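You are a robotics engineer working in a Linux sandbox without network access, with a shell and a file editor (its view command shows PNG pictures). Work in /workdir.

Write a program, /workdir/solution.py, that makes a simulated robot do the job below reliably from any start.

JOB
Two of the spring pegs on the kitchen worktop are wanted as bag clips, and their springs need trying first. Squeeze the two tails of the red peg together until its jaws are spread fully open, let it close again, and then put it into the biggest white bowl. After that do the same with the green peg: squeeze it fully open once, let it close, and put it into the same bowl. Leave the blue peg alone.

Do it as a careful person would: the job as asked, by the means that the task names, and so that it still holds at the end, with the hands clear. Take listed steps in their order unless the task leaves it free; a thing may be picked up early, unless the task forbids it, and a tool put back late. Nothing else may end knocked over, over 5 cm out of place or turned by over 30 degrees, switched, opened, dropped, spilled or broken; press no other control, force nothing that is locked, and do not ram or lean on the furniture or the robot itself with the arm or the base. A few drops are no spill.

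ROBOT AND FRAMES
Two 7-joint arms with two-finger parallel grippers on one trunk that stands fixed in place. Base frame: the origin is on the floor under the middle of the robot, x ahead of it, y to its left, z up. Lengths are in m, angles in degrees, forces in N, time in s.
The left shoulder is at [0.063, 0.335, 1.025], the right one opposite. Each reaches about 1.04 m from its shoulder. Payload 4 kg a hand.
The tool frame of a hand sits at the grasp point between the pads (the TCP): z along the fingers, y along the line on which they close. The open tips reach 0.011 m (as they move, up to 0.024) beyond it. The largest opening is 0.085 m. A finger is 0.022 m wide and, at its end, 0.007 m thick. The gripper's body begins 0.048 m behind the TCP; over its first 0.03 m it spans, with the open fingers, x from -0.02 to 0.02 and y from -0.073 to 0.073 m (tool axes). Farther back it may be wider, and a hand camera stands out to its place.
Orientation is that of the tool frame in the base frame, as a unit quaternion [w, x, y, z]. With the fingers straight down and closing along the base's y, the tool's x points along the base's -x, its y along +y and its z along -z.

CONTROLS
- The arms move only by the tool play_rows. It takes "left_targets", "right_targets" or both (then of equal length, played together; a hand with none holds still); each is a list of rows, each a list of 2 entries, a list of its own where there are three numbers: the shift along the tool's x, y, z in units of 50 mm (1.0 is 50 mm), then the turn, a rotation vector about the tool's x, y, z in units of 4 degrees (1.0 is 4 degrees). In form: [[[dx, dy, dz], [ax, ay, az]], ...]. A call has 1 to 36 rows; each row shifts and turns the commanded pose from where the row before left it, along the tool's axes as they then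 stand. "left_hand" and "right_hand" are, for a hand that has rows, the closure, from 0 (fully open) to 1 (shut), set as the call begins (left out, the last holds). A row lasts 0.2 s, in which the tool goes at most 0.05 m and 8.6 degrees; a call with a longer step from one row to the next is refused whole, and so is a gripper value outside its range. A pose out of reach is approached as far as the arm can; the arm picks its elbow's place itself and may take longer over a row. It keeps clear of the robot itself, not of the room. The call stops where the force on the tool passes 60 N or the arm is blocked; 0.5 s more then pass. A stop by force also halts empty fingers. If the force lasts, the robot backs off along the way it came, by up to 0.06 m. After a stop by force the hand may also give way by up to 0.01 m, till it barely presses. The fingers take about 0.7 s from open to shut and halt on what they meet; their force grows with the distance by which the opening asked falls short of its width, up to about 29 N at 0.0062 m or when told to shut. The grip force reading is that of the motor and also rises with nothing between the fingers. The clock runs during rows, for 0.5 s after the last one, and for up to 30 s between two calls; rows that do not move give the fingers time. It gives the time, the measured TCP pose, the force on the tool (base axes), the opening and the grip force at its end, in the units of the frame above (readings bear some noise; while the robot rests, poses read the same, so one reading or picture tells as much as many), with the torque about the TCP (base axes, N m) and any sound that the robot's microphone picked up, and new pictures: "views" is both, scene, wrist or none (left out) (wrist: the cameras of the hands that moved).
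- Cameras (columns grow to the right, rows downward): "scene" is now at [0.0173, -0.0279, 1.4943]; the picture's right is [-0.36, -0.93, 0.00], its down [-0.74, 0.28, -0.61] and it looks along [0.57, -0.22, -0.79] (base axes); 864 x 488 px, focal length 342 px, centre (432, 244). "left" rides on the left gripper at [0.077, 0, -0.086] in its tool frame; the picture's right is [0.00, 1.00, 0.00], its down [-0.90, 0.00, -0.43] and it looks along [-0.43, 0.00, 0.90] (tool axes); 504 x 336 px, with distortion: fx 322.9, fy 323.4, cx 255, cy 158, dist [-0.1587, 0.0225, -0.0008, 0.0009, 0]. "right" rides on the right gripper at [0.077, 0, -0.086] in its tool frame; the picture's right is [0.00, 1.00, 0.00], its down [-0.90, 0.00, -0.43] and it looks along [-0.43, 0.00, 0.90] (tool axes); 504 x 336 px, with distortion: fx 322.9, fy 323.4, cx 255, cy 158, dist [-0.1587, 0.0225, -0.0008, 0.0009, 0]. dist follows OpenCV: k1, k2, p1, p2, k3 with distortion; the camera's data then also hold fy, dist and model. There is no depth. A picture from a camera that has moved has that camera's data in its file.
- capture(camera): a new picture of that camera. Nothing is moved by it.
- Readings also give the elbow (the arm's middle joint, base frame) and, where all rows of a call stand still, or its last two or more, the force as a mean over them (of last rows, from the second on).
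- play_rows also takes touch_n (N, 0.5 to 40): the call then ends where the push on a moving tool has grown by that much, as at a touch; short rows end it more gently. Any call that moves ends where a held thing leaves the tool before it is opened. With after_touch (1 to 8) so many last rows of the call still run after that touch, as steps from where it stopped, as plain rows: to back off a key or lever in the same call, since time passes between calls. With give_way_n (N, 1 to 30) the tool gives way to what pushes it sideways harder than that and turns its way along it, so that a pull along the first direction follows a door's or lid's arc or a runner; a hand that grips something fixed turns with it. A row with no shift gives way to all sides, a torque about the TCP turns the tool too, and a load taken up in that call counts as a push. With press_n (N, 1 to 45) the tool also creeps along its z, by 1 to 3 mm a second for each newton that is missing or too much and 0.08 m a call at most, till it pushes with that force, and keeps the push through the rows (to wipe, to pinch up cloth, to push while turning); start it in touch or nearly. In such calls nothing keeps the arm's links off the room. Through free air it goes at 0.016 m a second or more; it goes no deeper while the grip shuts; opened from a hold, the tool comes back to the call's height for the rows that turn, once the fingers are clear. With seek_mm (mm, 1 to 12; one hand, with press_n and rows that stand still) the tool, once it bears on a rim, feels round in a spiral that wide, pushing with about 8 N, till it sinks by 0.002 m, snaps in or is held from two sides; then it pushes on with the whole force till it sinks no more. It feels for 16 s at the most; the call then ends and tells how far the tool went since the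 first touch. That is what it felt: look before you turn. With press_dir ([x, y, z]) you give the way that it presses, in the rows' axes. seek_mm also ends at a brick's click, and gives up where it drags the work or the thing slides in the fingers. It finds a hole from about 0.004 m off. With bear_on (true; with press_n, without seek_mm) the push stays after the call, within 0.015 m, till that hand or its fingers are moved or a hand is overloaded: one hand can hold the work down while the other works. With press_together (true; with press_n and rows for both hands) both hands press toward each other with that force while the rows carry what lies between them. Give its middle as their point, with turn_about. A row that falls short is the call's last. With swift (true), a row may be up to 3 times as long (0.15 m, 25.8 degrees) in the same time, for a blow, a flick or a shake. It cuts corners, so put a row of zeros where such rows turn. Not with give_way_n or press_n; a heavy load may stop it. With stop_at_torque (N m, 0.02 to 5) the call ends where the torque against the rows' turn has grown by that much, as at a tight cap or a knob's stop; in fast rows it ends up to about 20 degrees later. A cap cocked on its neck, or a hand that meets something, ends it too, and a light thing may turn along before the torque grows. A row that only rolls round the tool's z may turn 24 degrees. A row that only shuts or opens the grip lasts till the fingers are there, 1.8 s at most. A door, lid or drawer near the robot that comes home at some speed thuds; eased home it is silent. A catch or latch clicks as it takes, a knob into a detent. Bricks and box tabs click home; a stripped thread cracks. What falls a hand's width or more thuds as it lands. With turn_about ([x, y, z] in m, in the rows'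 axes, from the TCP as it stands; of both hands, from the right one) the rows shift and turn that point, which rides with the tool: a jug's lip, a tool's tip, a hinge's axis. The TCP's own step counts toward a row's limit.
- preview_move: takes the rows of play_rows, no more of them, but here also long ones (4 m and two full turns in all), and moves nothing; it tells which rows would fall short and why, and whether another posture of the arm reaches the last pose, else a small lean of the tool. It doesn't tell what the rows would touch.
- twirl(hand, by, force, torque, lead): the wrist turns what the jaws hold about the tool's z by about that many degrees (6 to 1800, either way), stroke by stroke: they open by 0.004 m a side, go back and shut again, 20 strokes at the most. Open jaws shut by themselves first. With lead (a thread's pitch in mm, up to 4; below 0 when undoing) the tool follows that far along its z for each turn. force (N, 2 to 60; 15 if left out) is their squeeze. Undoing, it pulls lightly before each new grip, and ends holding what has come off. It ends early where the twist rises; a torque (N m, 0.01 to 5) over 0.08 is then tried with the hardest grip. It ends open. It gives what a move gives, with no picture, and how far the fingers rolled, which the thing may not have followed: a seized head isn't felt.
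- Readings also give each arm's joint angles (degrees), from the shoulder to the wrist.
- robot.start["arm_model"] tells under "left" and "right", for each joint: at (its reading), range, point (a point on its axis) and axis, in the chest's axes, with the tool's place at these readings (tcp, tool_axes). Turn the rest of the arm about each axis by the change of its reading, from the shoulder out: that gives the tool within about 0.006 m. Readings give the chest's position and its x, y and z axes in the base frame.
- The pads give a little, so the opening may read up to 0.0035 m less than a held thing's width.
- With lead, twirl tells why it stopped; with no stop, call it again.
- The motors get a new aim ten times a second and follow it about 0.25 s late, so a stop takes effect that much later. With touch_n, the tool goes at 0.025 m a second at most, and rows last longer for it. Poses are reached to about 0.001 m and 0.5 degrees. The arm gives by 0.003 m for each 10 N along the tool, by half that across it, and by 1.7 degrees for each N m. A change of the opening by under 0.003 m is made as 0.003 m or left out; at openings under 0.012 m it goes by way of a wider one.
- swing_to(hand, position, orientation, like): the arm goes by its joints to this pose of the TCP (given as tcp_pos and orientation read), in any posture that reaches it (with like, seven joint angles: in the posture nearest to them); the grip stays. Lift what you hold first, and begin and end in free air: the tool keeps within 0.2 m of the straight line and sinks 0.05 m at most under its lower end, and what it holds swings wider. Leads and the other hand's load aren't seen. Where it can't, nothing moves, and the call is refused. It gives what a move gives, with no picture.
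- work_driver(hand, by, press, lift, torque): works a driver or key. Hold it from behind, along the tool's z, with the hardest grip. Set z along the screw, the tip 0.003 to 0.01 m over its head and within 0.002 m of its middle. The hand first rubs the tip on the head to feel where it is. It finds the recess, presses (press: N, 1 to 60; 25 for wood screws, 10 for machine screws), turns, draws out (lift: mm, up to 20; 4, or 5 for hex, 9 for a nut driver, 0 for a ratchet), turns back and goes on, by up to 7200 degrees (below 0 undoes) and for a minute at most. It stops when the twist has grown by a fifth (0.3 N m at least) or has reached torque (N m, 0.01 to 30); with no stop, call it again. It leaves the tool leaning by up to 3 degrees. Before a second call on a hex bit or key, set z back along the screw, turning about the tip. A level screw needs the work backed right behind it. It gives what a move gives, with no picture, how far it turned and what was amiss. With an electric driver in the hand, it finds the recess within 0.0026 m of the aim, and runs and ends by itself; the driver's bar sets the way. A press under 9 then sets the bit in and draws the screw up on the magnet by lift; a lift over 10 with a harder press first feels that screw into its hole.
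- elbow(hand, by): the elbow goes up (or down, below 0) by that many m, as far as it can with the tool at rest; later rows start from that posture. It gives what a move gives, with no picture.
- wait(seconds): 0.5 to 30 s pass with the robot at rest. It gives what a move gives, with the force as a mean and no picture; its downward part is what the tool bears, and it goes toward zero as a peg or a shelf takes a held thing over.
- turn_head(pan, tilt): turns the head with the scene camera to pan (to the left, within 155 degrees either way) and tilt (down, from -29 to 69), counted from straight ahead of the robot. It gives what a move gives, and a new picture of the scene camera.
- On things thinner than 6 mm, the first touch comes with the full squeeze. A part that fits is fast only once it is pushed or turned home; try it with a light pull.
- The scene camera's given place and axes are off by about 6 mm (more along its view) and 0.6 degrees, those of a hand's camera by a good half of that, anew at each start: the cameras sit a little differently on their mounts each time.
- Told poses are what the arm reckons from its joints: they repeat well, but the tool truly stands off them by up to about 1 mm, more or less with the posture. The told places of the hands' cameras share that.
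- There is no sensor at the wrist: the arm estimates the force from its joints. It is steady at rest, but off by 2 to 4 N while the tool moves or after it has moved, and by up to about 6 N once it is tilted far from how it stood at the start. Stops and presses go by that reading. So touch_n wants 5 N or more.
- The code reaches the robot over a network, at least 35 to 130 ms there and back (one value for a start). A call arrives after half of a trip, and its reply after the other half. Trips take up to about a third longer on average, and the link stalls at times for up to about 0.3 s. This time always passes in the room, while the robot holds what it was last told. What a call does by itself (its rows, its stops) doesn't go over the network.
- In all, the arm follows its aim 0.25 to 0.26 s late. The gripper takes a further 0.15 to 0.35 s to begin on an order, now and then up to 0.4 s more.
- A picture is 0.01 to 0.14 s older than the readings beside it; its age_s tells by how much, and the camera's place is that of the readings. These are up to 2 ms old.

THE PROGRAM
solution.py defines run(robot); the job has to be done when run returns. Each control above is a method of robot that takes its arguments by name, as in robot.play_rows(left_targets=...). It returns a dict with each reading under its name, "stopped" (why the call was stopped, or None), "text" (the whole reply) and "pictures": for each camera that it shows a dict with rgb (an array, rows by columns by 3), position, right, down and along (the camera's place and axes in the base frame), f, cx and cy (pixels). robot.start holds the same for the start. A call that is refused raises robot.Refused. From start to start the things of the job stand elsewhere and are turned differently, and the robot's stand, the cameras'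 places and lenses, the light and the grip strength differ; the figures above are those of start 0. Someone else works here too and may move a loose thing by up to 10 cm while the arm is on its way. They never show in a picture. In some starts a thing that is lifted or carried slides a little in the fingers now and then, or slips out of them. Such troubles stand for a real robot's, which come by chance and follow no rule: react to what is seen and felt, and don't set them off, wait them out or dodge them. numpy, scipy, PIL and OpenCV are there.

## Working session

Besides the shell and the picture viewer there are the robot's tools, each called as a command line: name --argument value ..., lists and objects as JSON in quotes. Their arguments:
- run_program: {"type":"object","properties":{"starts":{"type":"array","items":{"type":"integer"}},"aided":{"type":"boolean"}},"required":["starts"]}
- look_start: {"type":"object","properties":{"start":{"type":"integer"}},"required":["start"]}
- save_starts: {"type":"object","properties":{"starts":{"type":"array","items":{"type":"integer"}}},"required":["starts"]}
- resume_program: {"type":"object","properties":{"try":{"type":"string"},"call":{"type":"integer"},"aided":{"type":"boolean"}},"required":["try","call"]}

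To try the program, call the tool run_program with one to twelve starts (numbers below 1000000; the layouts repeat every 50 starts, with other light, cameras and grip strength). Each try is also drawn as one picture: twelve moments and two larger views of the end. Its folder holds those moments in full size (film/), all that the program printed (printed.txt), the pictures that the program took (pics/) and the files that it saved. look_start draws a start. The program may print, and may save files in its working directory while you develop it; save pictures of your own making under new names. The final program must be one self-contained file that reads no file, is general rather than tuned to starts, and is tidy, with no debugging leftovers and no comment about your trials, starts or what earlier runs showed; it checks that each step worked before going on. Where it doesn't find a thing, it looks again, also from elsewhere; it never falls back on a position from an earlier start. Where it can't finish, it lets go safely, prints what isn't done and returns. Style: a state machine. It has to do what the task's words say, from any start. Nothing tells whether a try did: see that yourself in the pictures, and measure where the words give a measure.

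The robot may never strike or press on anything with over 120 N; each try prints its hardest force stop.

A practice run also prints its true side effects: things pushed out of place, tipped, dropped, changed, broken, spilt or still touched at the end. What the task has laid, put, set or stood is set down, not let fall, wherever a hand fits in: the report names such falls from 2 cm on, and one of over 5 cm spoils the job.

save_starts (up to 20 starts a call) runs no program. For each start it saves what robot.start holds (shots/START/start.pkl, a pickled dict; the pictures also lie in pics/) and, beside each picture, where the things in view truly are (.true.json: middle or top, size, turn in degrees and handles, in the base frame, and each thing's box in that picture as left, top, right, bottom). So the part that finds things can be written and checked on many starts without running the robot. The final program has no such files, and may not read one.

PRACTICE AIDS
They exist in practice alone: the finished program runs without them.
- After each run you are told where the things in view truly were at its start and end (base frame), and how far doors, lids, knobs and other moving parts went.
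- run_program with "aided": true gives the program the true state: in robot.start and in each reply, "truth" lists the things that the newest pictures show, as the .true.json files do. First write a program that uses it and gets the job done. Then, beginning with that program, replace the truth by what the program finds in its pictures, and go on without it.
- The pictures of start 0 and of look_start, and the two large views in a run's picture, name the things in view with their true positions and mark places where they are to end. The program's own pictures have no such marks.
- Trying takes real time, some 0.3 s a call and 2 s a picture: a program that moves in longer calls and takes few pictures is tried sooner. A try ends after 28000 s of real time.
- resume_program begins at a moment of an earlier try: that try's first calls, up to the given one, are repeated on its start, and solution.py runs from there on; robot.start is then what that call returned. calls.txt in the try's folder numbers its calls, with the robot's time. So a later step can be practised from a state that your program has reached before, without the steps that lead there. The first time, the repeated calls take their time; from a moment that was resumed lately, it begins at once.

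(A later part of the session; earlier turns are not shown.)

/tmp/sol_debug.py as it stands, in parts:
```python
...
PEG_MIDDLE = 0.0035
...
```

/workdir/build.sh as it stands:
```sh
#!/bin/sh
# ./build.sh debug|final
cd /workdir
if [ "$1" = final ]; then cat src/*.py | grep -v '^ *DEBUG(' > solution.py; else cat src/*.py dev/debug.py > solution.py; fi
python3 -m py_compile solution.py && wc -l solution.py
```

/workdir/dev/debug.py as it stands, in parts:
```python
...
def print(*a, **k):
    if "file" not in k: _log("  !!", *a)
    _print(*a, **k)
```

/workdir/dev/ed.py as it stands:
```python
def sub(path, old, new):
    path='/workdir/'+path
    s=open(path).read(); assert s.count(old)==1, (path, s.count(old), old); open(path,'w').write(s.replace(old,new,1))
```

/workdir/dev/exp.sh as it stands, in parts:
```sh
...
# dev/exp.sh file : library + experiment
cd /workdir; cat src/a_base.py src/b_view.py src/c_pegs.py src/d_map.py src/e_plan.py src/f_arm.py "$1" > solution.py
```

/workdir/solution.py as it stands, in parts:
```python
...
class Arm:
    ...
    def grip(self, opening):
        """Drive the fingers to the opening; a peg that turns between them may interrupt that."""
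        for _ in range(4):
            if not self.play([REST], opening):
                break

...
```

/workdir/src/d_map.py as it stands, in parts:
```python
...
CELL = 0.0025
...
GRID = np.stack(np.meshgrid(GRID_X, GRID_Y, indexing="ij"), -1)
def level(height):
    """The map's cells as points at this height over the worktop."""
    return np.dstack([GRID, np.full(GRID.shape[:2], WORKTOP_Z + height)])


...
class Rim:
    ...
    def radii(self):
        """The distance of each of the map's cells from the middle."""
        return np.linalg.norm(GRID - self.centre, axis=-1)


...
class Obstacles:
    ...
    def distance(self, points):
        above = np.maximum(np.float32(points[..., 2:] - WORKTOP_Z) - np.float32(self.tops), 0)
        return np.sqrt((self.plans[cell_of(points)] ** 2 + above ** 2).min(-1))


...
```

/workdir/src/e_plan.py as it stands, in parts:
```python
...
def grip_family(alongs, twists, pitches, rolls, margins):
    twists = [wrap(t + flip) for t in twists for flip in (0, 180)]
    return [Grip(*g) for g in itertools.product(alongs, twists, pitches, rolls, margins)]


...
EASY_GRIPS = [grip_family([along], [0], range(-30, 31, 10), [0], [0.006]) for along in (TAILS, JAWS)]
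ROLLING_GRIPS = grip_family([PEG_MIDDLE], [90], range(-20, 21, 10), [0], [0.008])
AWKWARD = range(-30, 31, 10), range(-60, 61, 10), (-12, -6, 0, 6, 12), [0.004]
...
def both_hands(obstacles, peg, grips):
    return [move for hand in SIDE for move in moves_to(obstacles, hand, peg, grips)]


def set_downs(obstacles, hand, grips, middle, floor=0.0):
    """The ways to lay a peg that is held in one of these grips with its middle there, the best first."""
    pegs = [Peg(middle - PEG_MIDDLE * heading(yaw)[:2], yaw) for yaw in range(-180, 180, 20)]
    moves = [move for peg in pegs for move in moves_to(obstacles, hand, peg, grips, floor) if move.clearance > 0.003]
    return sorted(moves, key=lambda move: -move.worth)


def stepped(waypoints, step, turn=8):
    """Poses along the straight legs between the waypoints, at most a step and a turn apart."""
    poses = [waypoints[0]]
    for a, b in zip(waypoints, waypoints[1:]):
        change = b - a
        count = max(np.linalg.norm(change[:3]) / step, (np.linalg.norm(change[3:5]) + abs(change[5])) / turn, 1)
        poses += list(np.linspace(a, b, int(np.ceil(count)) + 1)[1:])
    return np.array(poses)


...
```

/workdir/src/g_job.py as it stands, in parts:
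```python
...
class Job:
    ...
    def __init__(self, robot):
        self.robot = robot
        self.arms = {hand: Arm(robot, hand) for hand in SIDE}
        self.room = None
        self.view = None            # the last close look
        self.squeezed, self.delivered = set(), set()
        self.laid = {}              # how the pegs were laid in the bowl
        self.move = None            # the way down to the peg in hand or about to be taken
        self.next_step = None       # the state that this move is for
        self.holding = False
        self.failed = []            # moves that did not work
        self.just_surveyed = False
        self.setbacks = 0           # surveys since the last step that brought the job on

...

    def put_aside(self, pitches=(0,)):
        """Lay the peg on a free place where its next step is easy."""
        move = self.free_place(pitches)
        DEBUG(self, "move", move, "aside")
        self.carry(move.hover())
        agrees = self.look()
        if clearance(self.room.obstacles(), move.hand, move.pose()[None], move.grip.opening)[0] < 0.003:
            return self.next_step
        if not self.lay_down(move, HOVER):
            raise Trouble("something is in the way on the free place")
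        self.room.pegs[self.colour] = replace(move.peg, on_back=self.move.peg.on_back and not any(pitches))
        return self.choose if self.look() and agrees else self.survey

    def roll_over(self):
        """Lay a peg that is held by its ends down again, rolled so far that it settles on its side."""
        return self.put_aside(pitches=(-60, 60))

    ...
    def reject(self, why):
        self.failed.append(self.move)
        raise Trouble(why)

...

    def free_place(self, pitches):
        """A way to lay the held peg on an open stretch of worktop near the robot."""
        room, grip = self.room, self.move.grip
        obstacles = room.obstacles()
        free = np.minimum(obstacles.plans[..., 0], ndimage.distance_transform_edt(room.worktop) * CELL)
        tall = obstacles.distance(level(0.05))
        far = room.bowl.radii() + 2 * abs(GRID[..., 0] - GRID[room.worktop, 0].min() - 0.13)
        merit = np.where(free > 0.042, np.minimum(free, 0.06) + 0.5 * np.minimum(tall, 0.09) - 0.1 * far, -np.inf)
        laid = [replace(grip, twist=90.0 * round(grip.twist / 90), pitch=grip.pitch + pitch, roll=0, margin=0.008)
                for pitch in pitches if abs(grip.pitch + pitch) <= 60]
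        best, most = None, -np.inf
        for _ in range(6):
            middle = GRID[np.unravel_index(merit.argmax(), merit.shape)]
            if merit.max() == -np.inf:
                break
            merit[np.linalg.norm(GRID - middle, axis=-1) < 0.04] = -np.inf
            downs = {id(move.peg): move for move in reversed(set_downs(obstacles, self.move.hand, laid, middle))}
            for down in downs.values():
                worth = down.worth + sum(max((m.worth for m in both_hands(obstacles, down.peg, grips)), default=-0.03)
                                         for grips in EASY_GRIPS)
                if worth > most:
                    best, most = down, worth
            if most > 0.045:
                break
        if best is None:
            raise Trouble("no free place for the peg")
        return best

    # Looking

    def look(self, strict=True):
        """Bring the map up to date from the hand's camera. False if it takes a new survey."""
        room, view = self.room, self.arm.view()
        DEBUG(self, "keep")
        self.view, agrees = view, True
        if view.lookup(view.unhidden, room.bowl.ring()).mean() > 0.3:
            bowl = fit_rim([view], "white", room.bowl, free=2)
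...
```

```bash
cd /workdir && cat > dev/brief.py <<'EOF'
import sys,re
for d in sys.argv[1:]:
    out=[]
    for l in open(d+'/log.txt'):
        l=l.rstrip()
        if m:=re.match(r'(\d+)s survey',l): out.append(f'\n[{m[1]}s SURVEY]')
        elif m:=re.match(r'  (\w+): (\w)\w+ (a\S+ t\S+ p\S+ r\S+) o\S+ slant\S+ (cl\S+) worth\S+ \((\S+),(\S+)\) yaw (\S+)( BACK)?',l):
            k=m[1]
            out.append(('' if k in('down','aside') else '\n ')+f'{k} {m[2]} {m[3]} {m[4]}'+('' if k=='down' else f' @{float(m[5]):.2f},{float(m[6]):.2f},{float(m[7]):.0f}{m[8] or ""}'))
        elif m:=re.match(r'  look ok=(\w+) surprise=(\d+)',l):
            if m[1]!='True' or int(m[2])>10: out.append(f'LOOK({m[1]},{m[2]})')
        elif m:=re.match(r'  down (\S+) (\S+)',l): out.append(f'd{float(m[1])*1e3:.0f}'+('' if m[2]=='None' else '!')+('LEFT' if 'held thing' in l else ''))
        elif m:=re.match(r'  between#(\d+) .* fit (\S+) vis \S+ shift (\S+)',l): out.append(f'b#{m[1]}({m[2]},{m[3]})')
        elif m:=re.match(r'  spread#\d+ w (\S+) f \S+ spr (\S+) fit \S+ vis (\S+)',l): out.append(f'SQ({float(m[1])*1e3:.1f},{m[2]},v{m[3]})')
        elif m:=re.match(r'  gripped (\S+)',l): out.append(f'g{float(m[1])*1e3:.1f}')
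        elif '!!' in l: out.append(re.sub(r'; the commanded.*|stopped in |Trouble: ','',l.strip()))
    print('=== '+d, ' '.join(out))
EOF
python3 dev/brief.py runs/017_*
```

```text
=== runs/017_start1 
[14s SURVEY] 
 squeeze l a32 t-180 p0 r0 cl7.3 @0.57,-0.06,-178 d1 b#2(0.90,0.7) SQ(10.1,18.9,v0.84) 
 put_aside r a4 t-105 p0 r0 cl20.2 @0.57,-0.06,-178 d1 b#6(0.94,0.4) g63.7 aside r a4 t-90 p0 r0 cl7.5 @0.67,-0.07,140 d1 
 put_in_bowl r a-11 t-180 p20 r-6 cl15.8 @0.67,-0.07,156 d1 b#10(0.89,1.3) g13.7 down r a-11 t-180 p20 r0 cl9.8 d0 
 squeeze l a32 t-180 p0 r0 cl34.4 @0.66,0.08,-166 d1 b#14(0.88,0.5) SQ(10.1,19.8,v0.84) 
 put_in_bowl r a-11 t-180 p10 r0 cl33.7 @0.66,0.08,-167 d1 b#18(0.89,1.1) g14.0 down r a-11 t-180 p10 r0 cl9.6 d8!
=== runs/017_start10 
[14s SURVEY] 
 squeeze l a32 t-180 p15 r0 cl19.1 @0.62,0.11,108 d1 b#2(0.80,77.5) !! the red peg is not between the fingers 
[64s SURVEY] 
 squeeze l a32 t-180 p0 r0 cl25.0 @0.62,0.18,80 d1 b#4(0.92,1.2) SQ(9.5,22.9,v0.89) 
 put_in_bowl l a-11 t-180 p0 r0 cl28.5 @0.62,0.18,81 d1 b#8(0.91,1.5) g14.8 down l a-11 t-180 p0 r0 cl9.0 d1 
 squeeze l a32 t-180 p0 r0 cl34.4 @0.67,0.09,90 d0 b#12(0.87,1.1) SQ(9.5,21.8,v0.88) 
 put_in_bowl l a-11 t-180 p0 r0 cl32.7 @0.67,0.09,92 d1 b#16(0.89,1.2) g14.3 down l a-11 t-180 p0 r0 cl9.0 d8!
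=== runs/017_start12 
[14s SURVEY] 
 put_aside l a4 t90 p10 r0 cl20.8 @0.70,0.01,-163 d2 b#2(0.86,0.9) g62.1 aside l a4 t90 p10 r0 cl28.3 @0.73,0.06,-60 d1 
 squeeze l a32 t0 p15 r0 cl30.3 @0.73,0.05,-60 d1 b#6(0.88,4.9) SQ(9.7,18.4,v0.36) 
 put_in_bowl l a-11 t0 p15 r0 cl33.1 @0.73,0.06,-59 d1 b#10(0.89,1.5) g14.5 down l a-11 t0 p15 r0 cl6.8 d1 
 squeeze l a32 t0 p-5 r0 cl16.9 @0.61,0.06,-8 d1 b#14(0.79,1.9) SQ(9.9,11.9,v0.37) 
 put_in_bowl r a-11 t0 p0 r0 cl9.0 @0.61,0.06,-8 d1 b#18(0.82,1.5) g14.0 down r a-11 t0 p0 r0 cl7.9 d9!
=== runs/017_start15 
[14s SURVEY] 
 put_aside l a-11 t-180 p0 r0 cl19.9 @0.56,0.02,-160 d1 b#2(0.88,0.4) g14.0 aside l a-11 t-180 p0 r0 cl34.1 @0.62,0.04,160 d0 
 squeeze l a32 t-180 p0 r0 cl34.4 @0.62,0.04,160 d1 b#6(0.86,0.3) SQ(10.1,19.6,v0.85) 
 put_in_bowl r a-11 t-180 p0 r0 cl33.8 @0.62,0.04,159 d0 b#10(0.86,0.7) g14.0 down r a-11 t-180 p0 r0 cl7.9 d1 
 put_aside l a4 t90 p-20 r0 cl23.8 @0.70,0.15,175 d1 b#14(0.95,1.3) g61.9 aside l a4 t90 p-20 r0 cl25.9 @0.61,0.05,-60 d2 
 squeeze r a32 t-180 p0 r0 cl34.4 @0.61,0.05,-61 d1 b#18(0.91,0.6) SQ(10.1,23.8,v0.92) 
 put_in_bowl r a-11 t-180 p0 r0 cl33.8 @0.61,0.05,-59 d0 b#22(0.89,1.5) g14.3 down r a-11 t-180 p0 r0 cl7.9 d9!
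```

```bash
cd /workdir && python3 - <<'EOF'
exec(open('/workdir/dev/ed.py').read())
sub('src/g_job.py','''        laid = [replace(grip, twist=90.0 * round(grip.twist / 90), pitch=grip.pitch + pitch, roll=0, margin=0.008)
                for pitch in pitches if abs(grip.pitch + pitch) <= 60]
''','''        twist = grip.twist if grip.lengthwise else grip.twist - grip.askew
        laid = [replace(grip, twist=twist, pitch=grip.pitch + pitch, roll=0, margin=0.008)
                for pitch in pitches if abs(grip.pitch + pitch) <= 60]
''')
EOF
./build.sh debug; sed -i 's/self.squeezed, self.delivered = set(), set()/self.squeezed, self.delivered = {"red"}, set()/' solution.py
```

```text
1344 solution.py
```

resume_program --try "009_start0" --call 139

```text
start 0: the program ran to its end; ended at 513 s after 98 calls; force stops 0; side effects: none; picture: runs/018_start0/film.png
truly, at the start (base frame, m): first peg lever middle [0.674, -0.033, 0.915], turned to -0.0 degrees (shut 0.0, open 24.0); clothes peg middle [0.67, -0.023, 0.915], turned 30.0 degrees; noodle bowl middle [0.623, -0.197, 0.946], turned 123.0 degrees; fifth peg lever middle [0.55, 0.01, 0.915], turned to -0.0 degrees (shut 0.0, open 24.0); clothes peg middle [0.557, 0.018, 0.915], turned -32.0 degrees; clothes peg middle [0.539, -0.036, 0.915], turned 180.0 degrees; fourth peg lever middle [0.541, -0.025, 0.915], turned to -0.0 degrees (shut 0.0, open 24.0); dipping dish middle [0.58, 0.2, 0.927], turned 180.0 degrees; dish sponge middle [0.545, 0.35, 0.925]; dipping sauce bottle middle [0.7, 0.2, 0.994], turned -90.0 degrees; mango cube middle [0.612, -0.413, 0.925], turned -171.0 degrees
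truly, at the end (base frame, m): noodle bowl middle [0.623, -0.197, 0.946], turned 123.0 degrees; fifth peg lever middle [0.62, -0.195, 0.93], turned to -0.0 degrees (shut 0.0, open 24.0); clothes peg middle [0.628, -0.202, 0.93], turned 40.0 degrees; dish sponge middle [0.545, 0.35, 0.925]; green scouring sponge middle [0.545, 0.53, 0.922]; mango cube middle [0.612, -0.413, 0.925], turned -171.0 degrees; mango cube middle [0.613, -0.448, 0.925], turned -176.0 degrees; mango plate middle [0.63, -0.43, 0.919], turned 171.0 degrees; mango cube middle [0.649, -0.449, 0.925], turned 180.0 degrees; mango cube middle [0.65, -0.412, 0.925], turned -169.0 degrees; dipping dish middle [0.58, 0.2, 0.927], turned 180.0 degrees; dipping sauce bottle lid middle [0.7, 0.2, 1.073], turned -90.0 degrees
truly, parts that move: first peg lever turns from 0 (shut) to 24 (open) degrees: -0 at the start, -0 to -0 on the way, -0 at the end; fifth peg lever turns from 0 (shut) to 24 (open) degrees: -0 at the start, -0 to 24 on the way, -0 at the end; fourth peg lever turns from 0 (shut) to 24 (open) degrees: -0 at the start, -0 to -0 on the way, -0 at the end; steamer switch slides from 0 (shut) to 2 (open) mm: -0 at the start, -0 to -0 on the way, -0 at the end; blender speed dial turns from 0 (shut) to 120 (open) degrees: 0 at the start, 0 to 0 on the way, 0 at the end; blender drive turns from 0 (shut) to 180 (open) degrees: -0 at the start, -0 to -0 on the way, -0 at the end
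Trouble: the right arm was stopped: stopped in row 9 (right hand): the held thing left the tool; the commanded pose is now the measured one
```

```bash
cd /workdir && python3 dev/brief.py runs/018_*
```

```text
=== runs/018_start0 
[324s SURVEY] 
 put_aside l a-20 t0 p0 r0 cl21.7 @0.55,0.01,-34 d1 b#2(0.76,2.4) g12.2 aside l a-20 t0 p0 r0 cl34.0 @0.61,0.04,20 d37!LEFT 
 squeeze l a32 t0 p0 r0 cl30.8 @0.64,0.06,9 d1 b#6(0.84,1.5) SQ(9.9,14.9,v0.35) 
 put_in_bowl r a-11 t0 p0 r0 cl33.8 @0.64,0.06,9 d1 b#10(0.84,1.5) g14.1 !! the right arm was stopped: row 9 (right hand): the held thing left the tool 
[432s SURVEY] 
 put_in_bowl r a-11 t0 p0 r0 cl30.7 @0.66,0.03,-10 d1 b#12(0.78,0.2) g14.1 down r a-11 t0 p0 r0 cl8.9 d8!
```

resume_program --try "011_start0" --call 127

```text
start 0: the program ran to its end; ended at 429 s after 75 calls; force stops 0; side effects: none; picture: runs/019_start0/film.png
truly, at the start (base frame, m): first peg lever middle [0.674, -0.033, 0.915], turned to -0.0 degrees (shut 0.0, open 24.0); clothes peg middle [0.67, -0.023, 0.915], turned 30.0 degrees; noodle bowl middle [0.623, -0.197, 0.946], turned 123.0 degrees; fifth peg lever middle [0.55, 0.01, 0.915], turned to -0.0 degrees (shut 0.0, open 24.0); clothes peg middle [0.557, 0.018, 0.915], turned -32.0 degrees; clothes peg middle [0.539, -0.036, 0.915], turned 180.0 degrees; fourth peg lever middle [0.541, -0.025, 0.915], turned to -0.0 degrees (shut 0.0, open 24.0); dipping dish middle [0.58, 0.2, 0.927], turned 180.0 degrees; dish sponge middle [0.545, 0.35, 0.925]; dipping sauce bottle middle [0.7, 0.2, 0.994], turned -90.0 degrees; mango cube middle [0.612, -0.413, 0.925], turned -171.0 degrees
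truly, at the end (base frame, m): clothes peg middle [0.617, -0.214, 0.927], turned -20.0 degrees; noodle bowl middle [0.624, -0.197, 0.946], turned 123.0 degrees; fifth peg lever middle [0.626, -0.19, 0.919], turned to -0.0 degrees (shut 0.0, open 24.0); clothes peg middle [0.626, -0.201, 0.919], turned -6.0 degrees; dish sponge middle [0.545, 0.35, 0.925]; green scouring sponge middle [0.545, 0.53, 0.922]; mango cube middle [0.612, -0.413, 0.925], turned -171.0 degrees; mango cube middle [0.613, -0.448, 0.925], turned -176.0 degrees; mango plate middle [0.63, -0.43, 0.919], turned 171.0 degrees; mango cube middle [0.649, -0.449, 0.925], turned 180.0 degrees; mango cube middle [0.65, -0.412, 0.925], turned -169.0 degrees; dipping dish middle [0.58, 0.2, 0.927], turned 180.0 degrees; dipping sauce bottle lid middle [0.7, 0.2, 1.073], turned -90.0 degrees
truly, parts that move: first peg lever turns from 0 (shut) to 24 (open) degrees: -0 at the start, -0 to 24 on the way, -0 at the end; fifth peg lever turns from 0 (shut) to 24 (open) degrees: -0 at the start, -0 to 24 on the way, -0 at the end; fourth peg lever turns from 0 (shut) to 24 (open) degrees: -0 at the start, -0 to -0 on the way, -0 at the end; steamer switch slides from 0 (shut) to 2 (open) mm: -0 at the start, -0 to -0 on the way, -0 at the end; blender speed dial turns from 0 (shut) to 120 (open) degrees: 0 at the start, 0 to 0 on the way, 0 at the end; blender drive turns from 0 (shut) to 180 (open) degrees: -0 at the start, -0 to -0 on the way, -0 at the end
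```

```bash
cd /workdir && python3 dev/brief.py runs/019_*; ./build.sh debug
```

```text
=== runs/019_start0 
[284s SURVEY] 
 roll_over r a4 t90 p-10 r0 cl10.3 @0.62,-0.02,-6 BACK d0 b#2(0.92,1.8) g60.8 aside r a4 t90 p50 r0 cl22.9 @0.61,0.04,0 d1 
 squeeze l a32 t0 p0 r0 cl34.4 @0.61,0.05,-2 d1 b#6(0.82,0.8) SQ(10.3,14.0,v0.37) 
 put_in_bowl r a-11 t0 p0 r0 cl33.8 @0.61,0.05,-1 d0 b#10(0.82,0.9) g14.1 down r a-11 t0 p0 r0 cl7.9 d12!
1344 solution.py
```

resume_program --try "011_start5" --call 32

```text
start 5: the program ran to its end; ended at 690 s after 295 calls; force stops 0; side effects: none; picture: runs/020_start5/film.png
truly, at the start (base frame, m): first peg lever middle [0.89, -0.133, 0.915], turned to -0.0 degrees (shut 0.0, open 24.0); clothes peg middle [0.892, -0.143, 0.915], turned -163.0 degrees; noodle bowl middle [0.671, -0.203, 0.946], turned 23.0 degrees; fifth peg lever middle [0.722, 0.145, 0.915], turned to -0.0 degrees (shut 0.0, open 24.0); clothes peg middle [0.724, 0.135, 0.915], turned -157.0 degrees; clothes peg middle [0.589, -0.036, 0.915], turned 180.0 degrees; fourth peg lever middle [0.591, -0.025, 0.915], turned to -0.0 degrees (shut 0.0, open 24.0); dipping dish middle [0.63, 0.2, 0.927], turned 180.0 degrees; dipping sauce bottle lid middle [0.75, 0.2, 1.073], turned -90.0 degrees; dish sponge middle [0.595, 0.35, 0.925]
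truly, at the end (base frame, m): first peg lever middle [0.671, 0.04, 0.922], turned to -0.0 degrees (shut 0.0, open 24.0); clothes peg middle [0.668, 0.041, 0.912], turned 159.0 degrees; noodle bowl middle [0.671, -0.203, 0.946], turned 23.0 degrees; fifth peg lever middle [0.722, 0.145, 0.915], turned to -0.0 degrees (shut 0.0, open 24.0); clothes peg middle [0.724, 0.135, 0.915], turned -157.0 degrees; dish sponge middle [0.595, 0.35, 0.925]; green scouring sponge middle [0.595, 0.53, 0.922]; mango cube middle [0.662, -0.414, 0.925], turned -171.0 degrees; mango cube middle [0.663, -0.449, 0.925], turned -176.0 degrees; mango plate middle [0.68, -0.43, 0.919], turned 171.0 degrees; mango cube middle [0.699, -0.449, 0.925], turned 180.0 degrees; mango cube middle [0.7, -0.412, 0.925], turned -169.0 degrees
truly, parts that move: first peg lever turns from 0 (shut) to 24 (open) degrees: -0 at the start, -0 to 8.9 on the way, -0 at the end; fifth peg lever turns from 0 (shut) to 24 (open) degrees: -0 at the start, -0 to -0 on the way, -0 at the end; fourth peg lever turns from 0 (shut) to 24 (open) degrees: -0 at the start, -0 to -0 on the way, -0 at the end; steamer switch slides from 0 (shut) to 2 (open) mm: -0 at the start, -0 to -0 on the way, -0 at the end; blender speed dial turns from 0 (shut) to 120 (open) degrees: 0 at the start, 0 to 0 on the way, 0 at the end; blender drive turns from 0 (shut) to 180 (open) degrees: -0 at the start, -0 to -0 on the way, -0 at the end
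Trouble: no free place for the peg
Trouble: no free place for the peg
Trouble: no free place for the peg
Trouble: no free place for the peg
Trouble: no free place for the peg
Trouble: no free place for the peg
Trouble: no free place for the peg
Trouble: no free place for the peg
Not done: the red peg has not been squeezed open.
Not done: the red peg is not in the bowl.
Not done: the green peg has not been squeezed open.
Not done: the green peg is not in the bowl.
```

```bash
cd /workdir && python3 dev/brief.py runs/020_*
```

```text
=== runs/020_start5 
[96s SURVEY] 
 put_aside l a32 t160 p50 r0 cl4.8 @0.88,-0.16,173 BACK d1 b#2(0.98,0.6) g11.2 aside l a32 t180 p50 r0 cl20.5 @0.67,0.04,160 d1 
 roll_over r a4 t-90 p10 r0 cl38.3 @0.67,0.04,159 BACK d0 b#6(0.98,1.2) g60.8 !! no free place for the peg 
[201s SURVEY] 
 roll_over r a4 t-90 p10 r0 cl38.3 @0.67,0.04,159 BACK d0 b#8(0.98,0.6) g60.8 !! no free place for the peg 
[269s SURVEY] 
 roll_over r a4 t-90 p10 r0 cl38.3 @0.67,0.04,159 BACK d1 b#10(0.98,0.7) g60.8 !! no free place for the peg 
[338s SURVEY] 
 roll_over r a4 t-90 p10 r0 cl38.3 @0.67,0.04,159 BACK d1 b#12(0.98,1.0) g60.8 !! no free place for the peg 
[408s SURVEY] 
 roll_over r a4 t-90 p10 r0 cl38.3 @0.67,0.04,159 BACK d1 b#14(0.98,1.3) g60.8 !! no free place for the peg 
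[475s SURVEY] 
 roll_over r a4 t-90 p10 r0 cl38.3 @0.67,0.04,159 BACK d1 b#16(0.98,1.1) g60.8 !! no free place for the peg 
[543s SURVEY] 
 roll_over r a4 t-90 p10 r0 cl38.3 @0.67,0.04,159 BACK d1 b#18(0.98,1.0) g60.8 !! no free place for the peg 
[613s SURVEY] 
 roll_over r a4 t-90 p10 r0 cl38.3 @0.67,0.04,159 BACK d2 b#20(0.98,1.0) g60.8 !! no free place for the peg 
[684s SURVEY] !! Not done: the red peg has not been squeezed open. !! Not done: the red peg is not in the bowl. !! Not done: the green peg has not been squeezed open. !! Not done: the green peg is not in the bowl.
```

```bash
cd /workdir && python3 - <<'EOF'
exec(open('/workdir/dev/ed.py').read())
P='src/g_job.py'
sub(P,'''    def put_aside(self, pitches=(0,)):
        """Lay the peg on a free place where its next step is easy."""
        move = self.free_place(pitches)
''','''    def put_aside(self, tilts=(0, -15, 15)):
        """Lay the peg on a free place where its next step is easy, tilted by the first angle that will do."""
        grip = self.move.grip
        grip = replace(grip, twist=grip.twist - grip.askew * (not grip.lengthwise), roll=0, margin=0.008)
        places = (free_place(self.room, self.move.hand, replace(grip, pitch=grip.pitch + tilt)) for tilt in tilts)
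        move = next(filter(None, places), None)
        if move is None:
            self.reject(f"no free place for the {self.colour} peg")
''')
sub(P,'''on_back=self.move.peg.on_back and not any(pitches))''','''on_back=self.move.peg.on_back and 0 in tilts)''')
sub(P,'''self.put_aside(pitches=(-60, 60))''','''self.put_aside(tilts=(60, 45))''')
s=open(P).read(); a=s.index('    def free_place(self'); b=s.index('    # Looking'); open(P,'w').write(s[:a]+s[b:])
P='src/e_plan.py'
sub(P,'''ROLLING_GRIPS = grip_family([PEG_MIDDLE], [90], range(-20, 21, 10), [0], [0.008])''','''ROLLING_GRIPS = grip_family([PEG_MIDDLE], [90], (-20, -10, 0), [0], [0.008])''')
sub(P,'''def stepped(''','''def free_place(room, hand, grip):
    """A way to lay a held peg on an open stretch of worktop, where it is easy to squeeze and take; or None."""
    obstacles = room.obstacles()
    free = np.minimum(obstacles.plans[..., 0], ndimage.distance_transform_edt(room.worktop) * CELL)
    far = room.bowl.radii() + 2 * abs(GRID[..., 0] - GRID[room.worktop, 0].min() - 0.13)
    merit = np.minimum(free, 0.06) + 0.5 * np.minimum(obstacles.distance(level(0.05)), 0.09) - 0.1 * far
    merit[free < 0.042] = -np.inf
    best, most = None, -np.inf
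    for _ in range(6):
        if most > 0.045 or merit.max() == -np.inf:
            break
        middle = GRID[np.unravel_index(merit.argmax(), merit.shape)]
        merit[np.linalg.norm(GRID - middle, axis=-1) < 0.04] = -np.inf
        downs = {move.peg.yaw: move for move in reversed(set_downs(obstacles, hand, [grip], middle))}
        for down in downs.values():
            worth = down.worth + sum(max((m.worth for m in both_hands(obstacles, down.peg, grips)), default=-0.03)
                                     for grips in EASY_GRIPS)
            if worth > most:
                best, most = down, worth
    return best


def stepped(''')
EOF
./build.sh debug
```

```text
1342 solution.py
```

resume_program --try "011_start5" --call 32

```text
start 5: the program ran to its end; ended at 376 s after 148 calls; force stops 0; side effects: none; picture: runs/021_start5/film.png
truly, at the start (base frame, m): first peg lever middle [0.89, -0.133, 0.915], turned to -0.0 degrees (shut 0.0, open 24.0); clothes peg middle [0.892, -0.143, 0.915], turned -163.0 degrees; noodle bowl middle [0.671, -0.203, 0.946], turned 23.0 degrees; fifth peg lever middle [0.722, 0.145, 0.915], turned to -0.0 degrees (shut 0.0, open 24.0); clothes peg middle [0.724, 0.135, 0.915], turned -157.0 degrees; clothes peg middle [0.589, -0.036, 0.915], turned 180.0 degrees; fourth peg lever middle [0.591, -0.025, 0.915], turned to -0.0 degrees (shut 0.0, open 24.0); dipping dish middle [0.63, 0.2, 0.927], turned 180.0 degrees; dipping sauce bottle lid middle [0.75, 0.2, 1.073], turned -90.0 degrees; dish sponge middle [0.595, 0.35, 0.925]
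truly, at the end (base frame, m): noodle bowl middle [0.671, -0.203, 0.946], turned 23.0 degrees; fifth peg lever middle [0.668, -0.199, 0.93], turned to -0.0 degrees (shut 0.0, open 24.0); clothes peg middle [0.672, -0.209, 0.93], turned -143.0 degrees; dish sponge middle [0.595, 0.35, 0.925]; green scouring sponge middle [0.595, 0.53, 0.922]; mango cube middle [0.662, -0.414, 0.925], turned -171.0 degrees; mango cube middle [0.663, -0.449, 0.925], turned -176.0 degrees; mango plate middle [0.68, -0.43, 0.919], turned 171.0 degrees; mango cube middle [0.699, -0.449, 0.925], turned 180.0 degrees; mango cube middle [0.7, -0.412, 0.925], turned -169.0 degrees
truly, parts that move: first peg lever turns from 0 (shut) to 24 (open) degrees: -0 at the start, -0 to 24 on the way, -0 at the end; fifth peg lever turns from 0 (shut) to 24 (open) degrees: -0 at the start, -0 to 24 on the way, -0 at the end; fourth peg lever turns from 0 (shut) to 24 (open) degrees: -0 at the start, -0 to -0 on the way, -0 at the end; steamer switch slides from 0 (shut) to 2 (open) mm: -0 at the start, -0 to -0 on the way, -0 at the end; blender speed dial turns from 0 (shut) to 120 (open) degrees: 0 at the start, 0 to 0 on the way, 0 at the end; blender drive turns from 0 (shut) to 180 (open) degrees: -0 at the start, -0 to -0 on the way, -0 at the end
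```

```bash
cd /workdir && python3 dev/brief.py runs/021_*
```

```text
=== runs/021_start5 
[96s SURVEY] 
 put_aside r a32 t170 p40 r0 cl2.5 @0.88,-0.15,174 BACK d1 b#2(0.97,0.2) g11.2 aside r a32 t180 p40 r0 cl25.9 @0.67,0.04,160 d1 
 roll_over l a4 t90 p0 r0 cl38.5 @0.67,0.04,160 BACK d1 b#6(0.98,0.5) g62.7 aside l a4 t90 p60 r0 cl16.0 @0.66,0.05,-80 LOOK(True,11) d0 
 squeeze r a32 t-180 p5 r0 cl34.5 @0.67,0.05,-93 d0 b#11(0.94,0.4) SQ(9.9,21.6,v0.90) 
 put_in_bowl r a-11 t-180 p15 r0 cl33.1 @0.67,0.05,-93 d1 b#15(0.91,0.6) g14.4 down r a-11 t-180 p15 r0 cl9.7 d1 
 squeeze l a32 t-180 p20 r6 cl13.3 @0.73,0.15,-153 
 squeeze l a32 t-180 p15 r6 cl14.7 @0.73,0.14,-157 d1 b#20(0.85,0.2) SQ(10.4,22.7,v0.93) 
 put_aside l a-11 t30 p-20 r0 cl12.4 @0.73,0.14,-158 d1 b#24(0.81,1.0) g14.4 aside l a-11 t0 p-20 r0 cl32.5 @0.66,0.05,-120 d0 
 put_in_bowl r a-11 t-180 p10 r0 cl33.7 @0.67,0.05,-124 d1 b#28(0.88,0.7) g14.1 down r a-11 t-180 p10 r0 cl9.0 d9!
```

```bash
cd /workdir && ./build.sh debug && ls runs | tail -4
```

```text
1342 solution.py
018_start0
019_start0
020_start5
021_start5
```

run_program --starts '[2,16,17,18,19,57]'

```text
start 2: the program ran to its end; ended at 249 s after 128 calls; force stops 0; side effects: none; picture: runs/022_start2/film.png
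truly, at the start (base frame, m): first peg lever middle [0.731, 0.227, 0.915], turned to -0.0 degrees (shut 0.0, open 24.0); clothes peg middle [0.733, 0.217, 0.915], turned -156.0 degrees; noodle bowl middle [0.556, -0.113, 0.946], turned 177.0 degrees; fifth peg lever middle [0.734, 0.129, 0.915], turned to -0.0 degrees (shut 0.0, open 24.0); clothes peg middle [0.723, 0.128, 0.915], turned 106.0 degrees; clothes peg middle [0.539, 0.064, 0.915], turned 180.0 degrees; fourth peg lever middle [0.541, 0.075, 0.915], turned to -0.0 degrees (shut 0.0, open 24.0); mango cube middle [0.612, -0.313, 0.925], turned -171.0 degrees; dipping dish middle [0.58, 0.3, 0.927], turned 180.0 degrees; mango cube middle [0.613, -0.348, 0.925], turned -176.0 degrees; dipping sauce bottle lid middle [0.7, 0.3, 1.073], turned -90.0 degrees; mango cube middle [0.65, -0.312, 0.925], turned -169.0 degrees; mango plate middle [0.63, -0.33, 0.919], turned 171.0 degrees; mango cube middle [0.649, -0.349, 0.925], turned 180.0 degrees
truly, at the end (base frame, m): first peg lever middle [0.559, -0.11, 0.919], turned to -0.0 degrees (shut 0.0, open 24.0); clothes peg middle [0.551, -0.117, 0.919], turned 140.0 degrees; noodle bowl middle [0.556, -0.113, 0.946], turned 177.0 degrees; fifth peg lever middle [0.556, -0.118, 0.93], turned to -0.0 degrees (shut 0.0, open 24.0); clothes peg middle [0.554, -0.108, 0.93], turned 21.0 degrees; dish sponge middle [0.545, 0.45, 0.925]; dipping dish middle [0.58, 0.3, 0.927], turned 180.0 degrees; green scouring sponge middle [0.545, 0.63, 0.922]; mango cube middle [0.613, -0.348, 0.925], turned -176.0 degrees; dipping sauce bottle lid middle [0.7, 0.3, 1.073], turned -90.0 degrees; mango cube middle [0.612, -0.313, 0.925], turned -171.0 degrees; mango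 plate middle [0.63, -0.33, 0.919], turned 171.0 degrees; mango cube middle [0.649, -0.349, 0.925], turned 180.0 degrees; mango cube middle [0.65, -0.312, 0.925], turned -169.0 degrees; dipping sauce bottle middle [0.7, 0.3, 0.994], turned -90.0 degrees
truly, parts that move: first peg lever turns from 0 (shut) to 24 (open) degrees: -0 at the start, -0 to 24 on the way, -0 at the end; fifth peg lever turns from 0 (shut) to 24 (open) degrees: -0 at the start, -0 to 24 on the way, -0 at the end; fourth peg lever turns from 0 (shut) to 24 (open) degrees: -0 at the start, -0 to -0 on the way, -0 at the end; steamer switch slides from 0 (shut) to 2 (open) mm: -0 at the start, -0 to -0 on the way, -0 at the end; blender speed dial turns from 0 (shut) to 120 (open) degrees: 0 at the start, 0 to 0 on the way, 0 at the end; blender drive turns from 0 (shut) to 180 (open) degrees: -0 at the start, -0 to -0 on the way, -0 at the end
Trouble: the green peg is not between the fingers

start 16: the program ran to its end; ended at 202 s after 99 calls; force stops 0; side effects: none; picture: runs/022_start16/film.png
truly, at the start (base frame, m): first peg lever middle [0.733, -0.034, 0.915], turned to -0.0 degrees (shut 0.0, open 24.0); clothes peg middle [0.744, -0.031, 0.915], turned -64.0 degrees; noodle bowl middle [0.589, -0.176, 0.946], turned -162.0 degrees; fifth peg lever middle [0.597, 0.014, 0.915], turned to -0.0 degrees (shut 0.0, open 24.0); clothes peg middle [0.606, 0.02, 0.915], turned -49.0 degrees; dipping dish middle [0.58, 0.2, 0.927], turned 180.0 degrees; clothes peg middle [0.539, -0.036, 0.915], turned 180.0 degrees; fourth peg lever middle [0.541, -0.025, 0.915], turned to -0.0 degrees (shut 0.0, open 24.0); dipping sauce bottle lid middle [0.7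, 0.2, 1.073], turned -90.0 degrees; dish sponge middle [0.545, 0.35, 0.925]; dipping sauce bottle middle [0.7, 0.2, 0.994], turned -90.0 degrees; mango cube middle [0.612, -0.413, 0.925], turned -171.0 degrees
truly, at the end (base frame, m): first peg lever middle [0.584, -0.176, 0.919], turned to -0.0 degrees (shut 0.0, open 24.0); clothes peg middle [0.594, -0.173, 0.919], turned -59.0 degrees; noodle bowl middle [0.589, -0.176, 0.946], turned -162.0 degrees; fifth peg lever middle [0.59, -0.181, 0.93], turned to -0.0 degrees (shut 0.0, open 24.0); clothes peg middle [0.584, -0.171, 0.93], turned 41.0 degrees; dish sponge middle [0.545, 0.35, 0.925]; green scouring sponge middle [0.545, 0.53, 0.922]; mango cube middle [0.613, -0.448, 0.925], turned -176.0 degrees; mango cube middle [0.612, -0.413, 0.925], turned -171.0 degrees; mango plate middle [0.63, -0.43, 0.919], turned 171.0 degrees; mango cube middle [0.649, -0.449, 0.925], turned 180.0 degrees; mango cube middle [0.65, -0.412, 0.925], turned -169.0 degrees; dipping dish middle [0.58, 0.2, 0.927], turned 180.0 degrees; dipping sauce bottle lid middle [0.7, 0.2, 1.073], turned -90.0 degrees
truly, parts that move: first peg lever turns from 0 (shut) to 24 (open) degrees: -0 at the start, -0 to 24 on the way, -0 at the end; fifth peg lever turns from 0 (shut) to 24 (open) degrees: -0 at the start, -0 to 24 on the way, -0 at the end; fourth peg lever turns from 0 (shut) to 24 (open) degrees: -0 at the start, -0 to -0 on the way, -0 at the end; steamer switch slides from 0 (shut) to 2 (open) mm: -0 at the start, -0 to -0 on the way, -0 at the end; blender speed dial turns from 0 (shut) to 120 (open) degrees: 0 at the start, 0 to 0 on the way, 0 at the end; blender drive turns from 0 (shut) to 180 (open) degrees: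 -0 at the start, -0 to -0 on the way, -0 at the end

start 17: the program ran to its end; ended at 167 s after 82 calls; force stops 0; side effects: none; picture: runs/022_start17/film.png
truly, at the start (base frame, m): first peg lever middle [0.714, 0.108, 0.915], turned to -0.0 degrees (shut 0.0, open 24.0); clothes peg middle [0.719, 0.099, 0.915], turned -141.0 degrees; noodle bowl middle [0.597, -0.147, 0.946], turned 8.0 degrees; fifth peg lever middle [0.662, 0.037, 0.915], turned to -0.0 degrees (shut 0.0, open 24.0); clothes peg middle [0.663, 0.047, 0.915], turned 4.0 degrees; fourth peg lever middle [0.541, 0.025, 0.915], turned to -0.0 degrees (shut 0.0, open 24.0); clothes peg middle [0.539, 0.014, 0.915], turned 180.0 degrees; dipping dish middle [0.58, 0.25, 0.927], turned 180.0 degrees; dipping sauce bottle lid middle [0.7, 0.25, 1.073], turned -90.0 degrees; dish sponge middle [0.545, 0.4, 0.925]; dipping sauce bottle middle [0.7, 0.25, 0.994], turned -90.0 degrees; mango cube middle [0.612, -0.363, 0.925], turned -171.0 degrees
truly, at the end (base frame, m): first peg lever middle [0.592, -0.144, 0.919], turned to -0.0 degrees (shut 0.0, open 24.0); clothes peg middle [0.598, -0.153, 0.919], turned -139.0 degrees; noodle bowl middle [0.597, -0.147, 0.946], turned 8.0 degrees; fifth peg lever middle [0.591, -0.146, 0.93], turned to -0.0 degrees (shut 0.0, open 24.0); clothes peg middle [0.602, -0.146, 0.93], turned -79.0 degrees; dish sponge middle [0.545, 0.4, 0.925]; green scouring sponge middle [0.545, 0.58, 0.922]; mango cube middle [0.613, -0.398, 0.925], turned -176.0 degrees; mango cube middle [0.612, -0.363, 0.925], turned -171.0 degrees; mango plate middle [0.63, -0.38, 0.919], turned 171.0 degrees; dipping dish middle [0.58, 0.25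, 0.927], turned 180.0 degrees; mango cube middle [0.649, -0.399, 0.925], turned 180.0 degrees; mango cube middle [0.65, -0.362, 0.925], turned -169.0 degrees; dipping sauce bottle lid middle [0.7, 0.25, 1.073], turned -90.0 degrees; dipping sauce bottle middle [0.7, 0.25, 0.994], turned -90.0 degrees
truly, parts that move: first peg lever turns from 0 (shut) to 24 (open) degrees: -0 at the start, -0 to 24 on the way, -0 at the end; fifth peg lever turns from 0 (shut) to 24 (open) degrees: -0 at the start, -0 to 24 on the way, -0 at the end; fourth peg lever turns from 0 (shut) to 24 (open) degrees: -0 at the start, -0 to -0 on the way, -0 at the end; steamer switch slides from 0 (shut) to 2 (open) mm: -0 at the start, -0 to -0 on the way, -0 at the end; blender speed dial turns from 0 (shut) to 120 (open) degrees: 0 at the start, 0 to 0 on the way, 0 at the end; blender drive turns from 0 (shut) to 180 (open) degrees: -0 at the start, -0 to -0 on the way, -0 at the end

start 18: the program ran to its end; ended at 176 s after 89 calls; force stops 0; side effects: none; picture: runs/022_start18/film.png
truly, at the start (base frame, m): first peg lever middle [0.808, -0.097, 0.915], turned to -0.0 degrees (shut 0.0, open 24.0); clothes peg middle [0.808, -0.108, 0.915], turned -170.0 degrees; noodle bowl middle [0.622, -0.157, 0.946], turned -9.0 degrees; fifth peg lever middle [0.576, 0.128, 0.915], turned to -0.0 degrees (shut 0.0, open 24.0); clothes peg middle [0.569, 0.136, 0.915], turned 51.0 degrees; clothes peg middle [0.589, 0.014, 0.915], turned 180.0 degrees; fourth peg lever middle [0.591, 0.025, 0.915], turned to -0.0 degrees (shut 0.0, open 24.0); dipping dish middle [0.63, 0.25, 0.927], turned 180.0 degrees
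truly, at the end (base frame, m): clothes peg middle [0.616, -0.169, 0.919], turned -161.0 degrees; noodle bowl middle [0.617, -0.161, 0.946], turned -9.0 degrees; fifth peg lever middle [0.62, -0.164, 0.93], turned to -0.0 degrees (shut 0.0, open 24.0); clothes peg middle [0.61, -0.16, 0.93], turned 80.0 degrees; dish sponge middle [0.595, 0.4, 0.925]; green scouring sponge middle [0.595, 0.58, 0.922]; mango cube middle [0.663, -0.399, 0.925], turned -176.0 degrees; mango cube middle [0.662, -0.364, 0.925], turned -171.0 degrees; dipping dish middle [0.63, 0.25, 0.927], turned 180.0 degrees; mango plate middle [0.68, -0.38, 0.919], turned 171.0 degrees; mango cube middle [0.699, -0.399, 0.925], turned 180.0 degrees; mango cube middle [0.7, -0.362, 0.925], turned -169.0 degrees
truly, parts that move: first peg lever turns from 0 (shut) to 24 (open) degrees: -0 at the start, -0 to 24 on the way, -0 at the end; fifth peg lever turns from 0 (shut) to 24 (open) degrees: -0 at the start, -0 to 24 on the way, -0 at the end; fourth peg lever turns from 0 (shut) to 24 (open) degrees: -0 at the start, -0 to -0 on the way, -0 at the end; steamer switch slides from 0 (shut) to 2 (open) mm: -0 at the start, -0 to -0 on the way, -0 at the end; blender speed dial turns from 0 (shut) to 120 (open) degrees: 0 at the start, 0 to 0 on the way, 0 at the end; blender drive turns from 0 (shut) to 180 (open) degrees: -0 at the start, -0 to -0 on the way, -0 at the end; left cupboard door turns from 0 (shut) to 94 (open) degrees: 0 at the start, 0 to 0 on the way, 0 at the end

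start 19: the program ran to its end; ended at 307 s after 158 calls; force stops 0; side effects: none; picture: runs/022_start19/film.png
truly, at the start (base frame, m): first peg lever middle [0.637, 0.029, 0.915], turned to -0.0 degrees (shut 0.0, open 24.0); clothes peg middle [0.637, 0.039, 0.915], turned 9.0 degrees; noodle bowl middle [0.627, -0.094, 0.946], turned -94.0 degrees; fifth peg lever middle [0.774, 0.2, 0.915], turned to -0.0 degrees (shut 0.0, open 24.0); clothes peg middle [0.768, 0.191, 0.915], turned 158.0 degrees; clothes peg middle [0.539, 0.014, 0.915], turned 180.0 degrees; fourth peg lever middle [0.541, 0.025, 0.915], turned to -0.0 degrees (shut 0.0, open 24.0); dipping dish middle [0.58, 0.25, 0.927], turned 180.0 degrees; dipping sauce bottle lid middle [0.7, 0.25, 1.073], turned -90.0 degrees; mango cube middle [0.612, -0.363, 0.925], turned -171.0 degrees; dish sponge middle [0.545, 0.4, 0.925]; mango cube middle [0.613, -0.398, 0.925], turned -176.0 degrees; mango cube middle [0.65, -0.362, 0.925], turned -169.0 degrees; mango plate middle [0.63, -0.38, 0.919], turned 171.0 degrees
truly, at the end (base frame, m): first peg lever middle [0.629, -0.09, 0.919], turned to -0.0 degrees (shut 0.0, open 24.0); clothes peg middle [0.627, -0.1, 0.919], turned 178.0 degrees; noodle bowl middle [0.627, -0.094, 0.946], turned -94.0 degrees; fifth peg lever middle [0.623, -0.096, 0.93], turned to -0.0 degrees (shut 0.0, open 24.0); clothes peg middle [0.633, -0.096, 0.93], turned -80.0 degrees; dish sponge middle [0.545, 0.4, 0.925]; green scouring sponge middle [0.545, 0.58, 0.922]; mango cube middle [0.613, -0.398, 0.925], turned -176.0 degrees; mango cube middle [0.612, -0.363, 0.925], turned -171.0 degrees; mango plate middle [0.63, -0.38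, 0.919], turned 171.0 degrees; dipping dish middle [0.58, 0.25, 0.927], turned 180.0 degrees; mango cube middle [0.649, -0.399, 0.925], turned 180.0 degrees; dipping sauce bottle lid middle [0.7, 0.25, 1.073], turned -90.0 degrees; mango cube middle [0.65, -0.362, 0.925], turned -169.0 degrees; dipping sauce bottle middle [0.7, 0.25, 0.994], turned -90.0 degrees
truly, parts that move: first peg lever turns from 0 (shut) to 24 (open) degrees: -0 at the start, -0 to 24 on the way, -0 at the end; fifth peg lever turns from 0 (shut) to 24 (open) degrees: -0 at the start, -0 to 24 on the way, -0 at the end; fourth peg lever turns from 0 (shut) to 24 (open) degrees: -0 at the start, -0 to -0 on the way, -0 at the end; steamer switch slides from 0 (shut) to 2 (open) mm: -0 at the start, -0 to -0 on the way, -0 at the end; blender speed dial turns from 0 (shut) to 120 (open) degrees: 0 at the start, 0 to 0 on the way, 0 at the end; blender drive turns from 0 (shut) to 180 (open) degrees: -0 at the start, -0 to -0 on the way, -0 at the end

start 57: the program ran to its end; ended at 249 s after 126 calls; force stops 0; side effects: none; picture: runs/022_start57/film.png
truly, at the start (base frame, m): first peg lever middle [0.826, 0.223, 0.915], turned to -0.0 degrees (shut 0.0, open 24.0); clothes peg middle [0.82, 0.231, 0.915], turned 47.0 degrees; noodle bowl middle [0.676, -0.177, 0.946], turned 94.0 degrees; fifth peg lever middle [0.565, 0.281, 0.915], turned to -0.0 degrees (shut 0.0, open 24.0); clothes peg middle [0.554, 0.281, 0.915], turned 98.0 degrees; clothes peg middle [0.589, 0.014, 0.915], turned 180.0 degrees; fourth peg lever middle [0.591, 0.025, 0.915], turned to -0.0 degrees (shut 0.0, open 24.0); dipping dish middle [0.63, 0.25, 0.927], turned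 180.0 degrees
truly, at the end (base frame, m): first peg lever middle [0.679, -0.179, 0.919], turned to -0.0 degrees (shut 0.0, open 24.0); clothes peg middle [0.671, -0.173, 0.919], turned 61.0 degrees; noodle bowl middle [0.676, -0.177, 0.946], turned 94.0 degrees; fifth peg lever middle [0.68, -0.173, 0.93], turned to -0.0 degrees (shut 0.0, open 24.0); clothes peg middle [0.672, -0.179, 0.93], turned 139.0 degrees; dish sponge middle [0.595, 0.4, 0.925]; green scouring sponge middle [0.595, 0.58, 0.922]; mango cube middle [0.663, -0.399, 0.925], turned -176.0 degrees; mango cube middle [0.662, -0.364, 0.925], turned -171.0 degrees; dipping dish middle [0.63, 0.25, 0.927], turned 180.0 degrees; mango plate middle [0.68, -0.38, 0.919], turned 171.0 degrees; mango cube middle [0.699, -0.399, 0.925], turned 180.0 degrees; mango cube middle [0.7, -0.362, 0.925], turned -169.0 degrees
truly, parts that move: first peg lever turns from 0 (shut) to 24 (open) degrees: -0 at the start, -0 to 24 on the way, -0 at the end; fifth peg lever turns from 0 (shut) to 24 (open) degrees: -0 at the start, -0 to 24 on the way, -0 at the end; fourth peg lever turns from 0 (shut) to 24 (open) degrees: -0 at the start, -0 to -0 on the way, -0 at the end; steamer switch slides from 0 (shut) to 2 (open) mm: -0 at the start, -0 to -0 on the way, -0 at the end; blender speed dial turns from 0 (shut) to 120 (open) degrees: 0 at the start, 0 to 0 on the way, 0 at the end; blender drive turns from 0 (shut) to 180 (open) degrees: -0 at the start, -0 to -0 on the way, -0 at the end
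```

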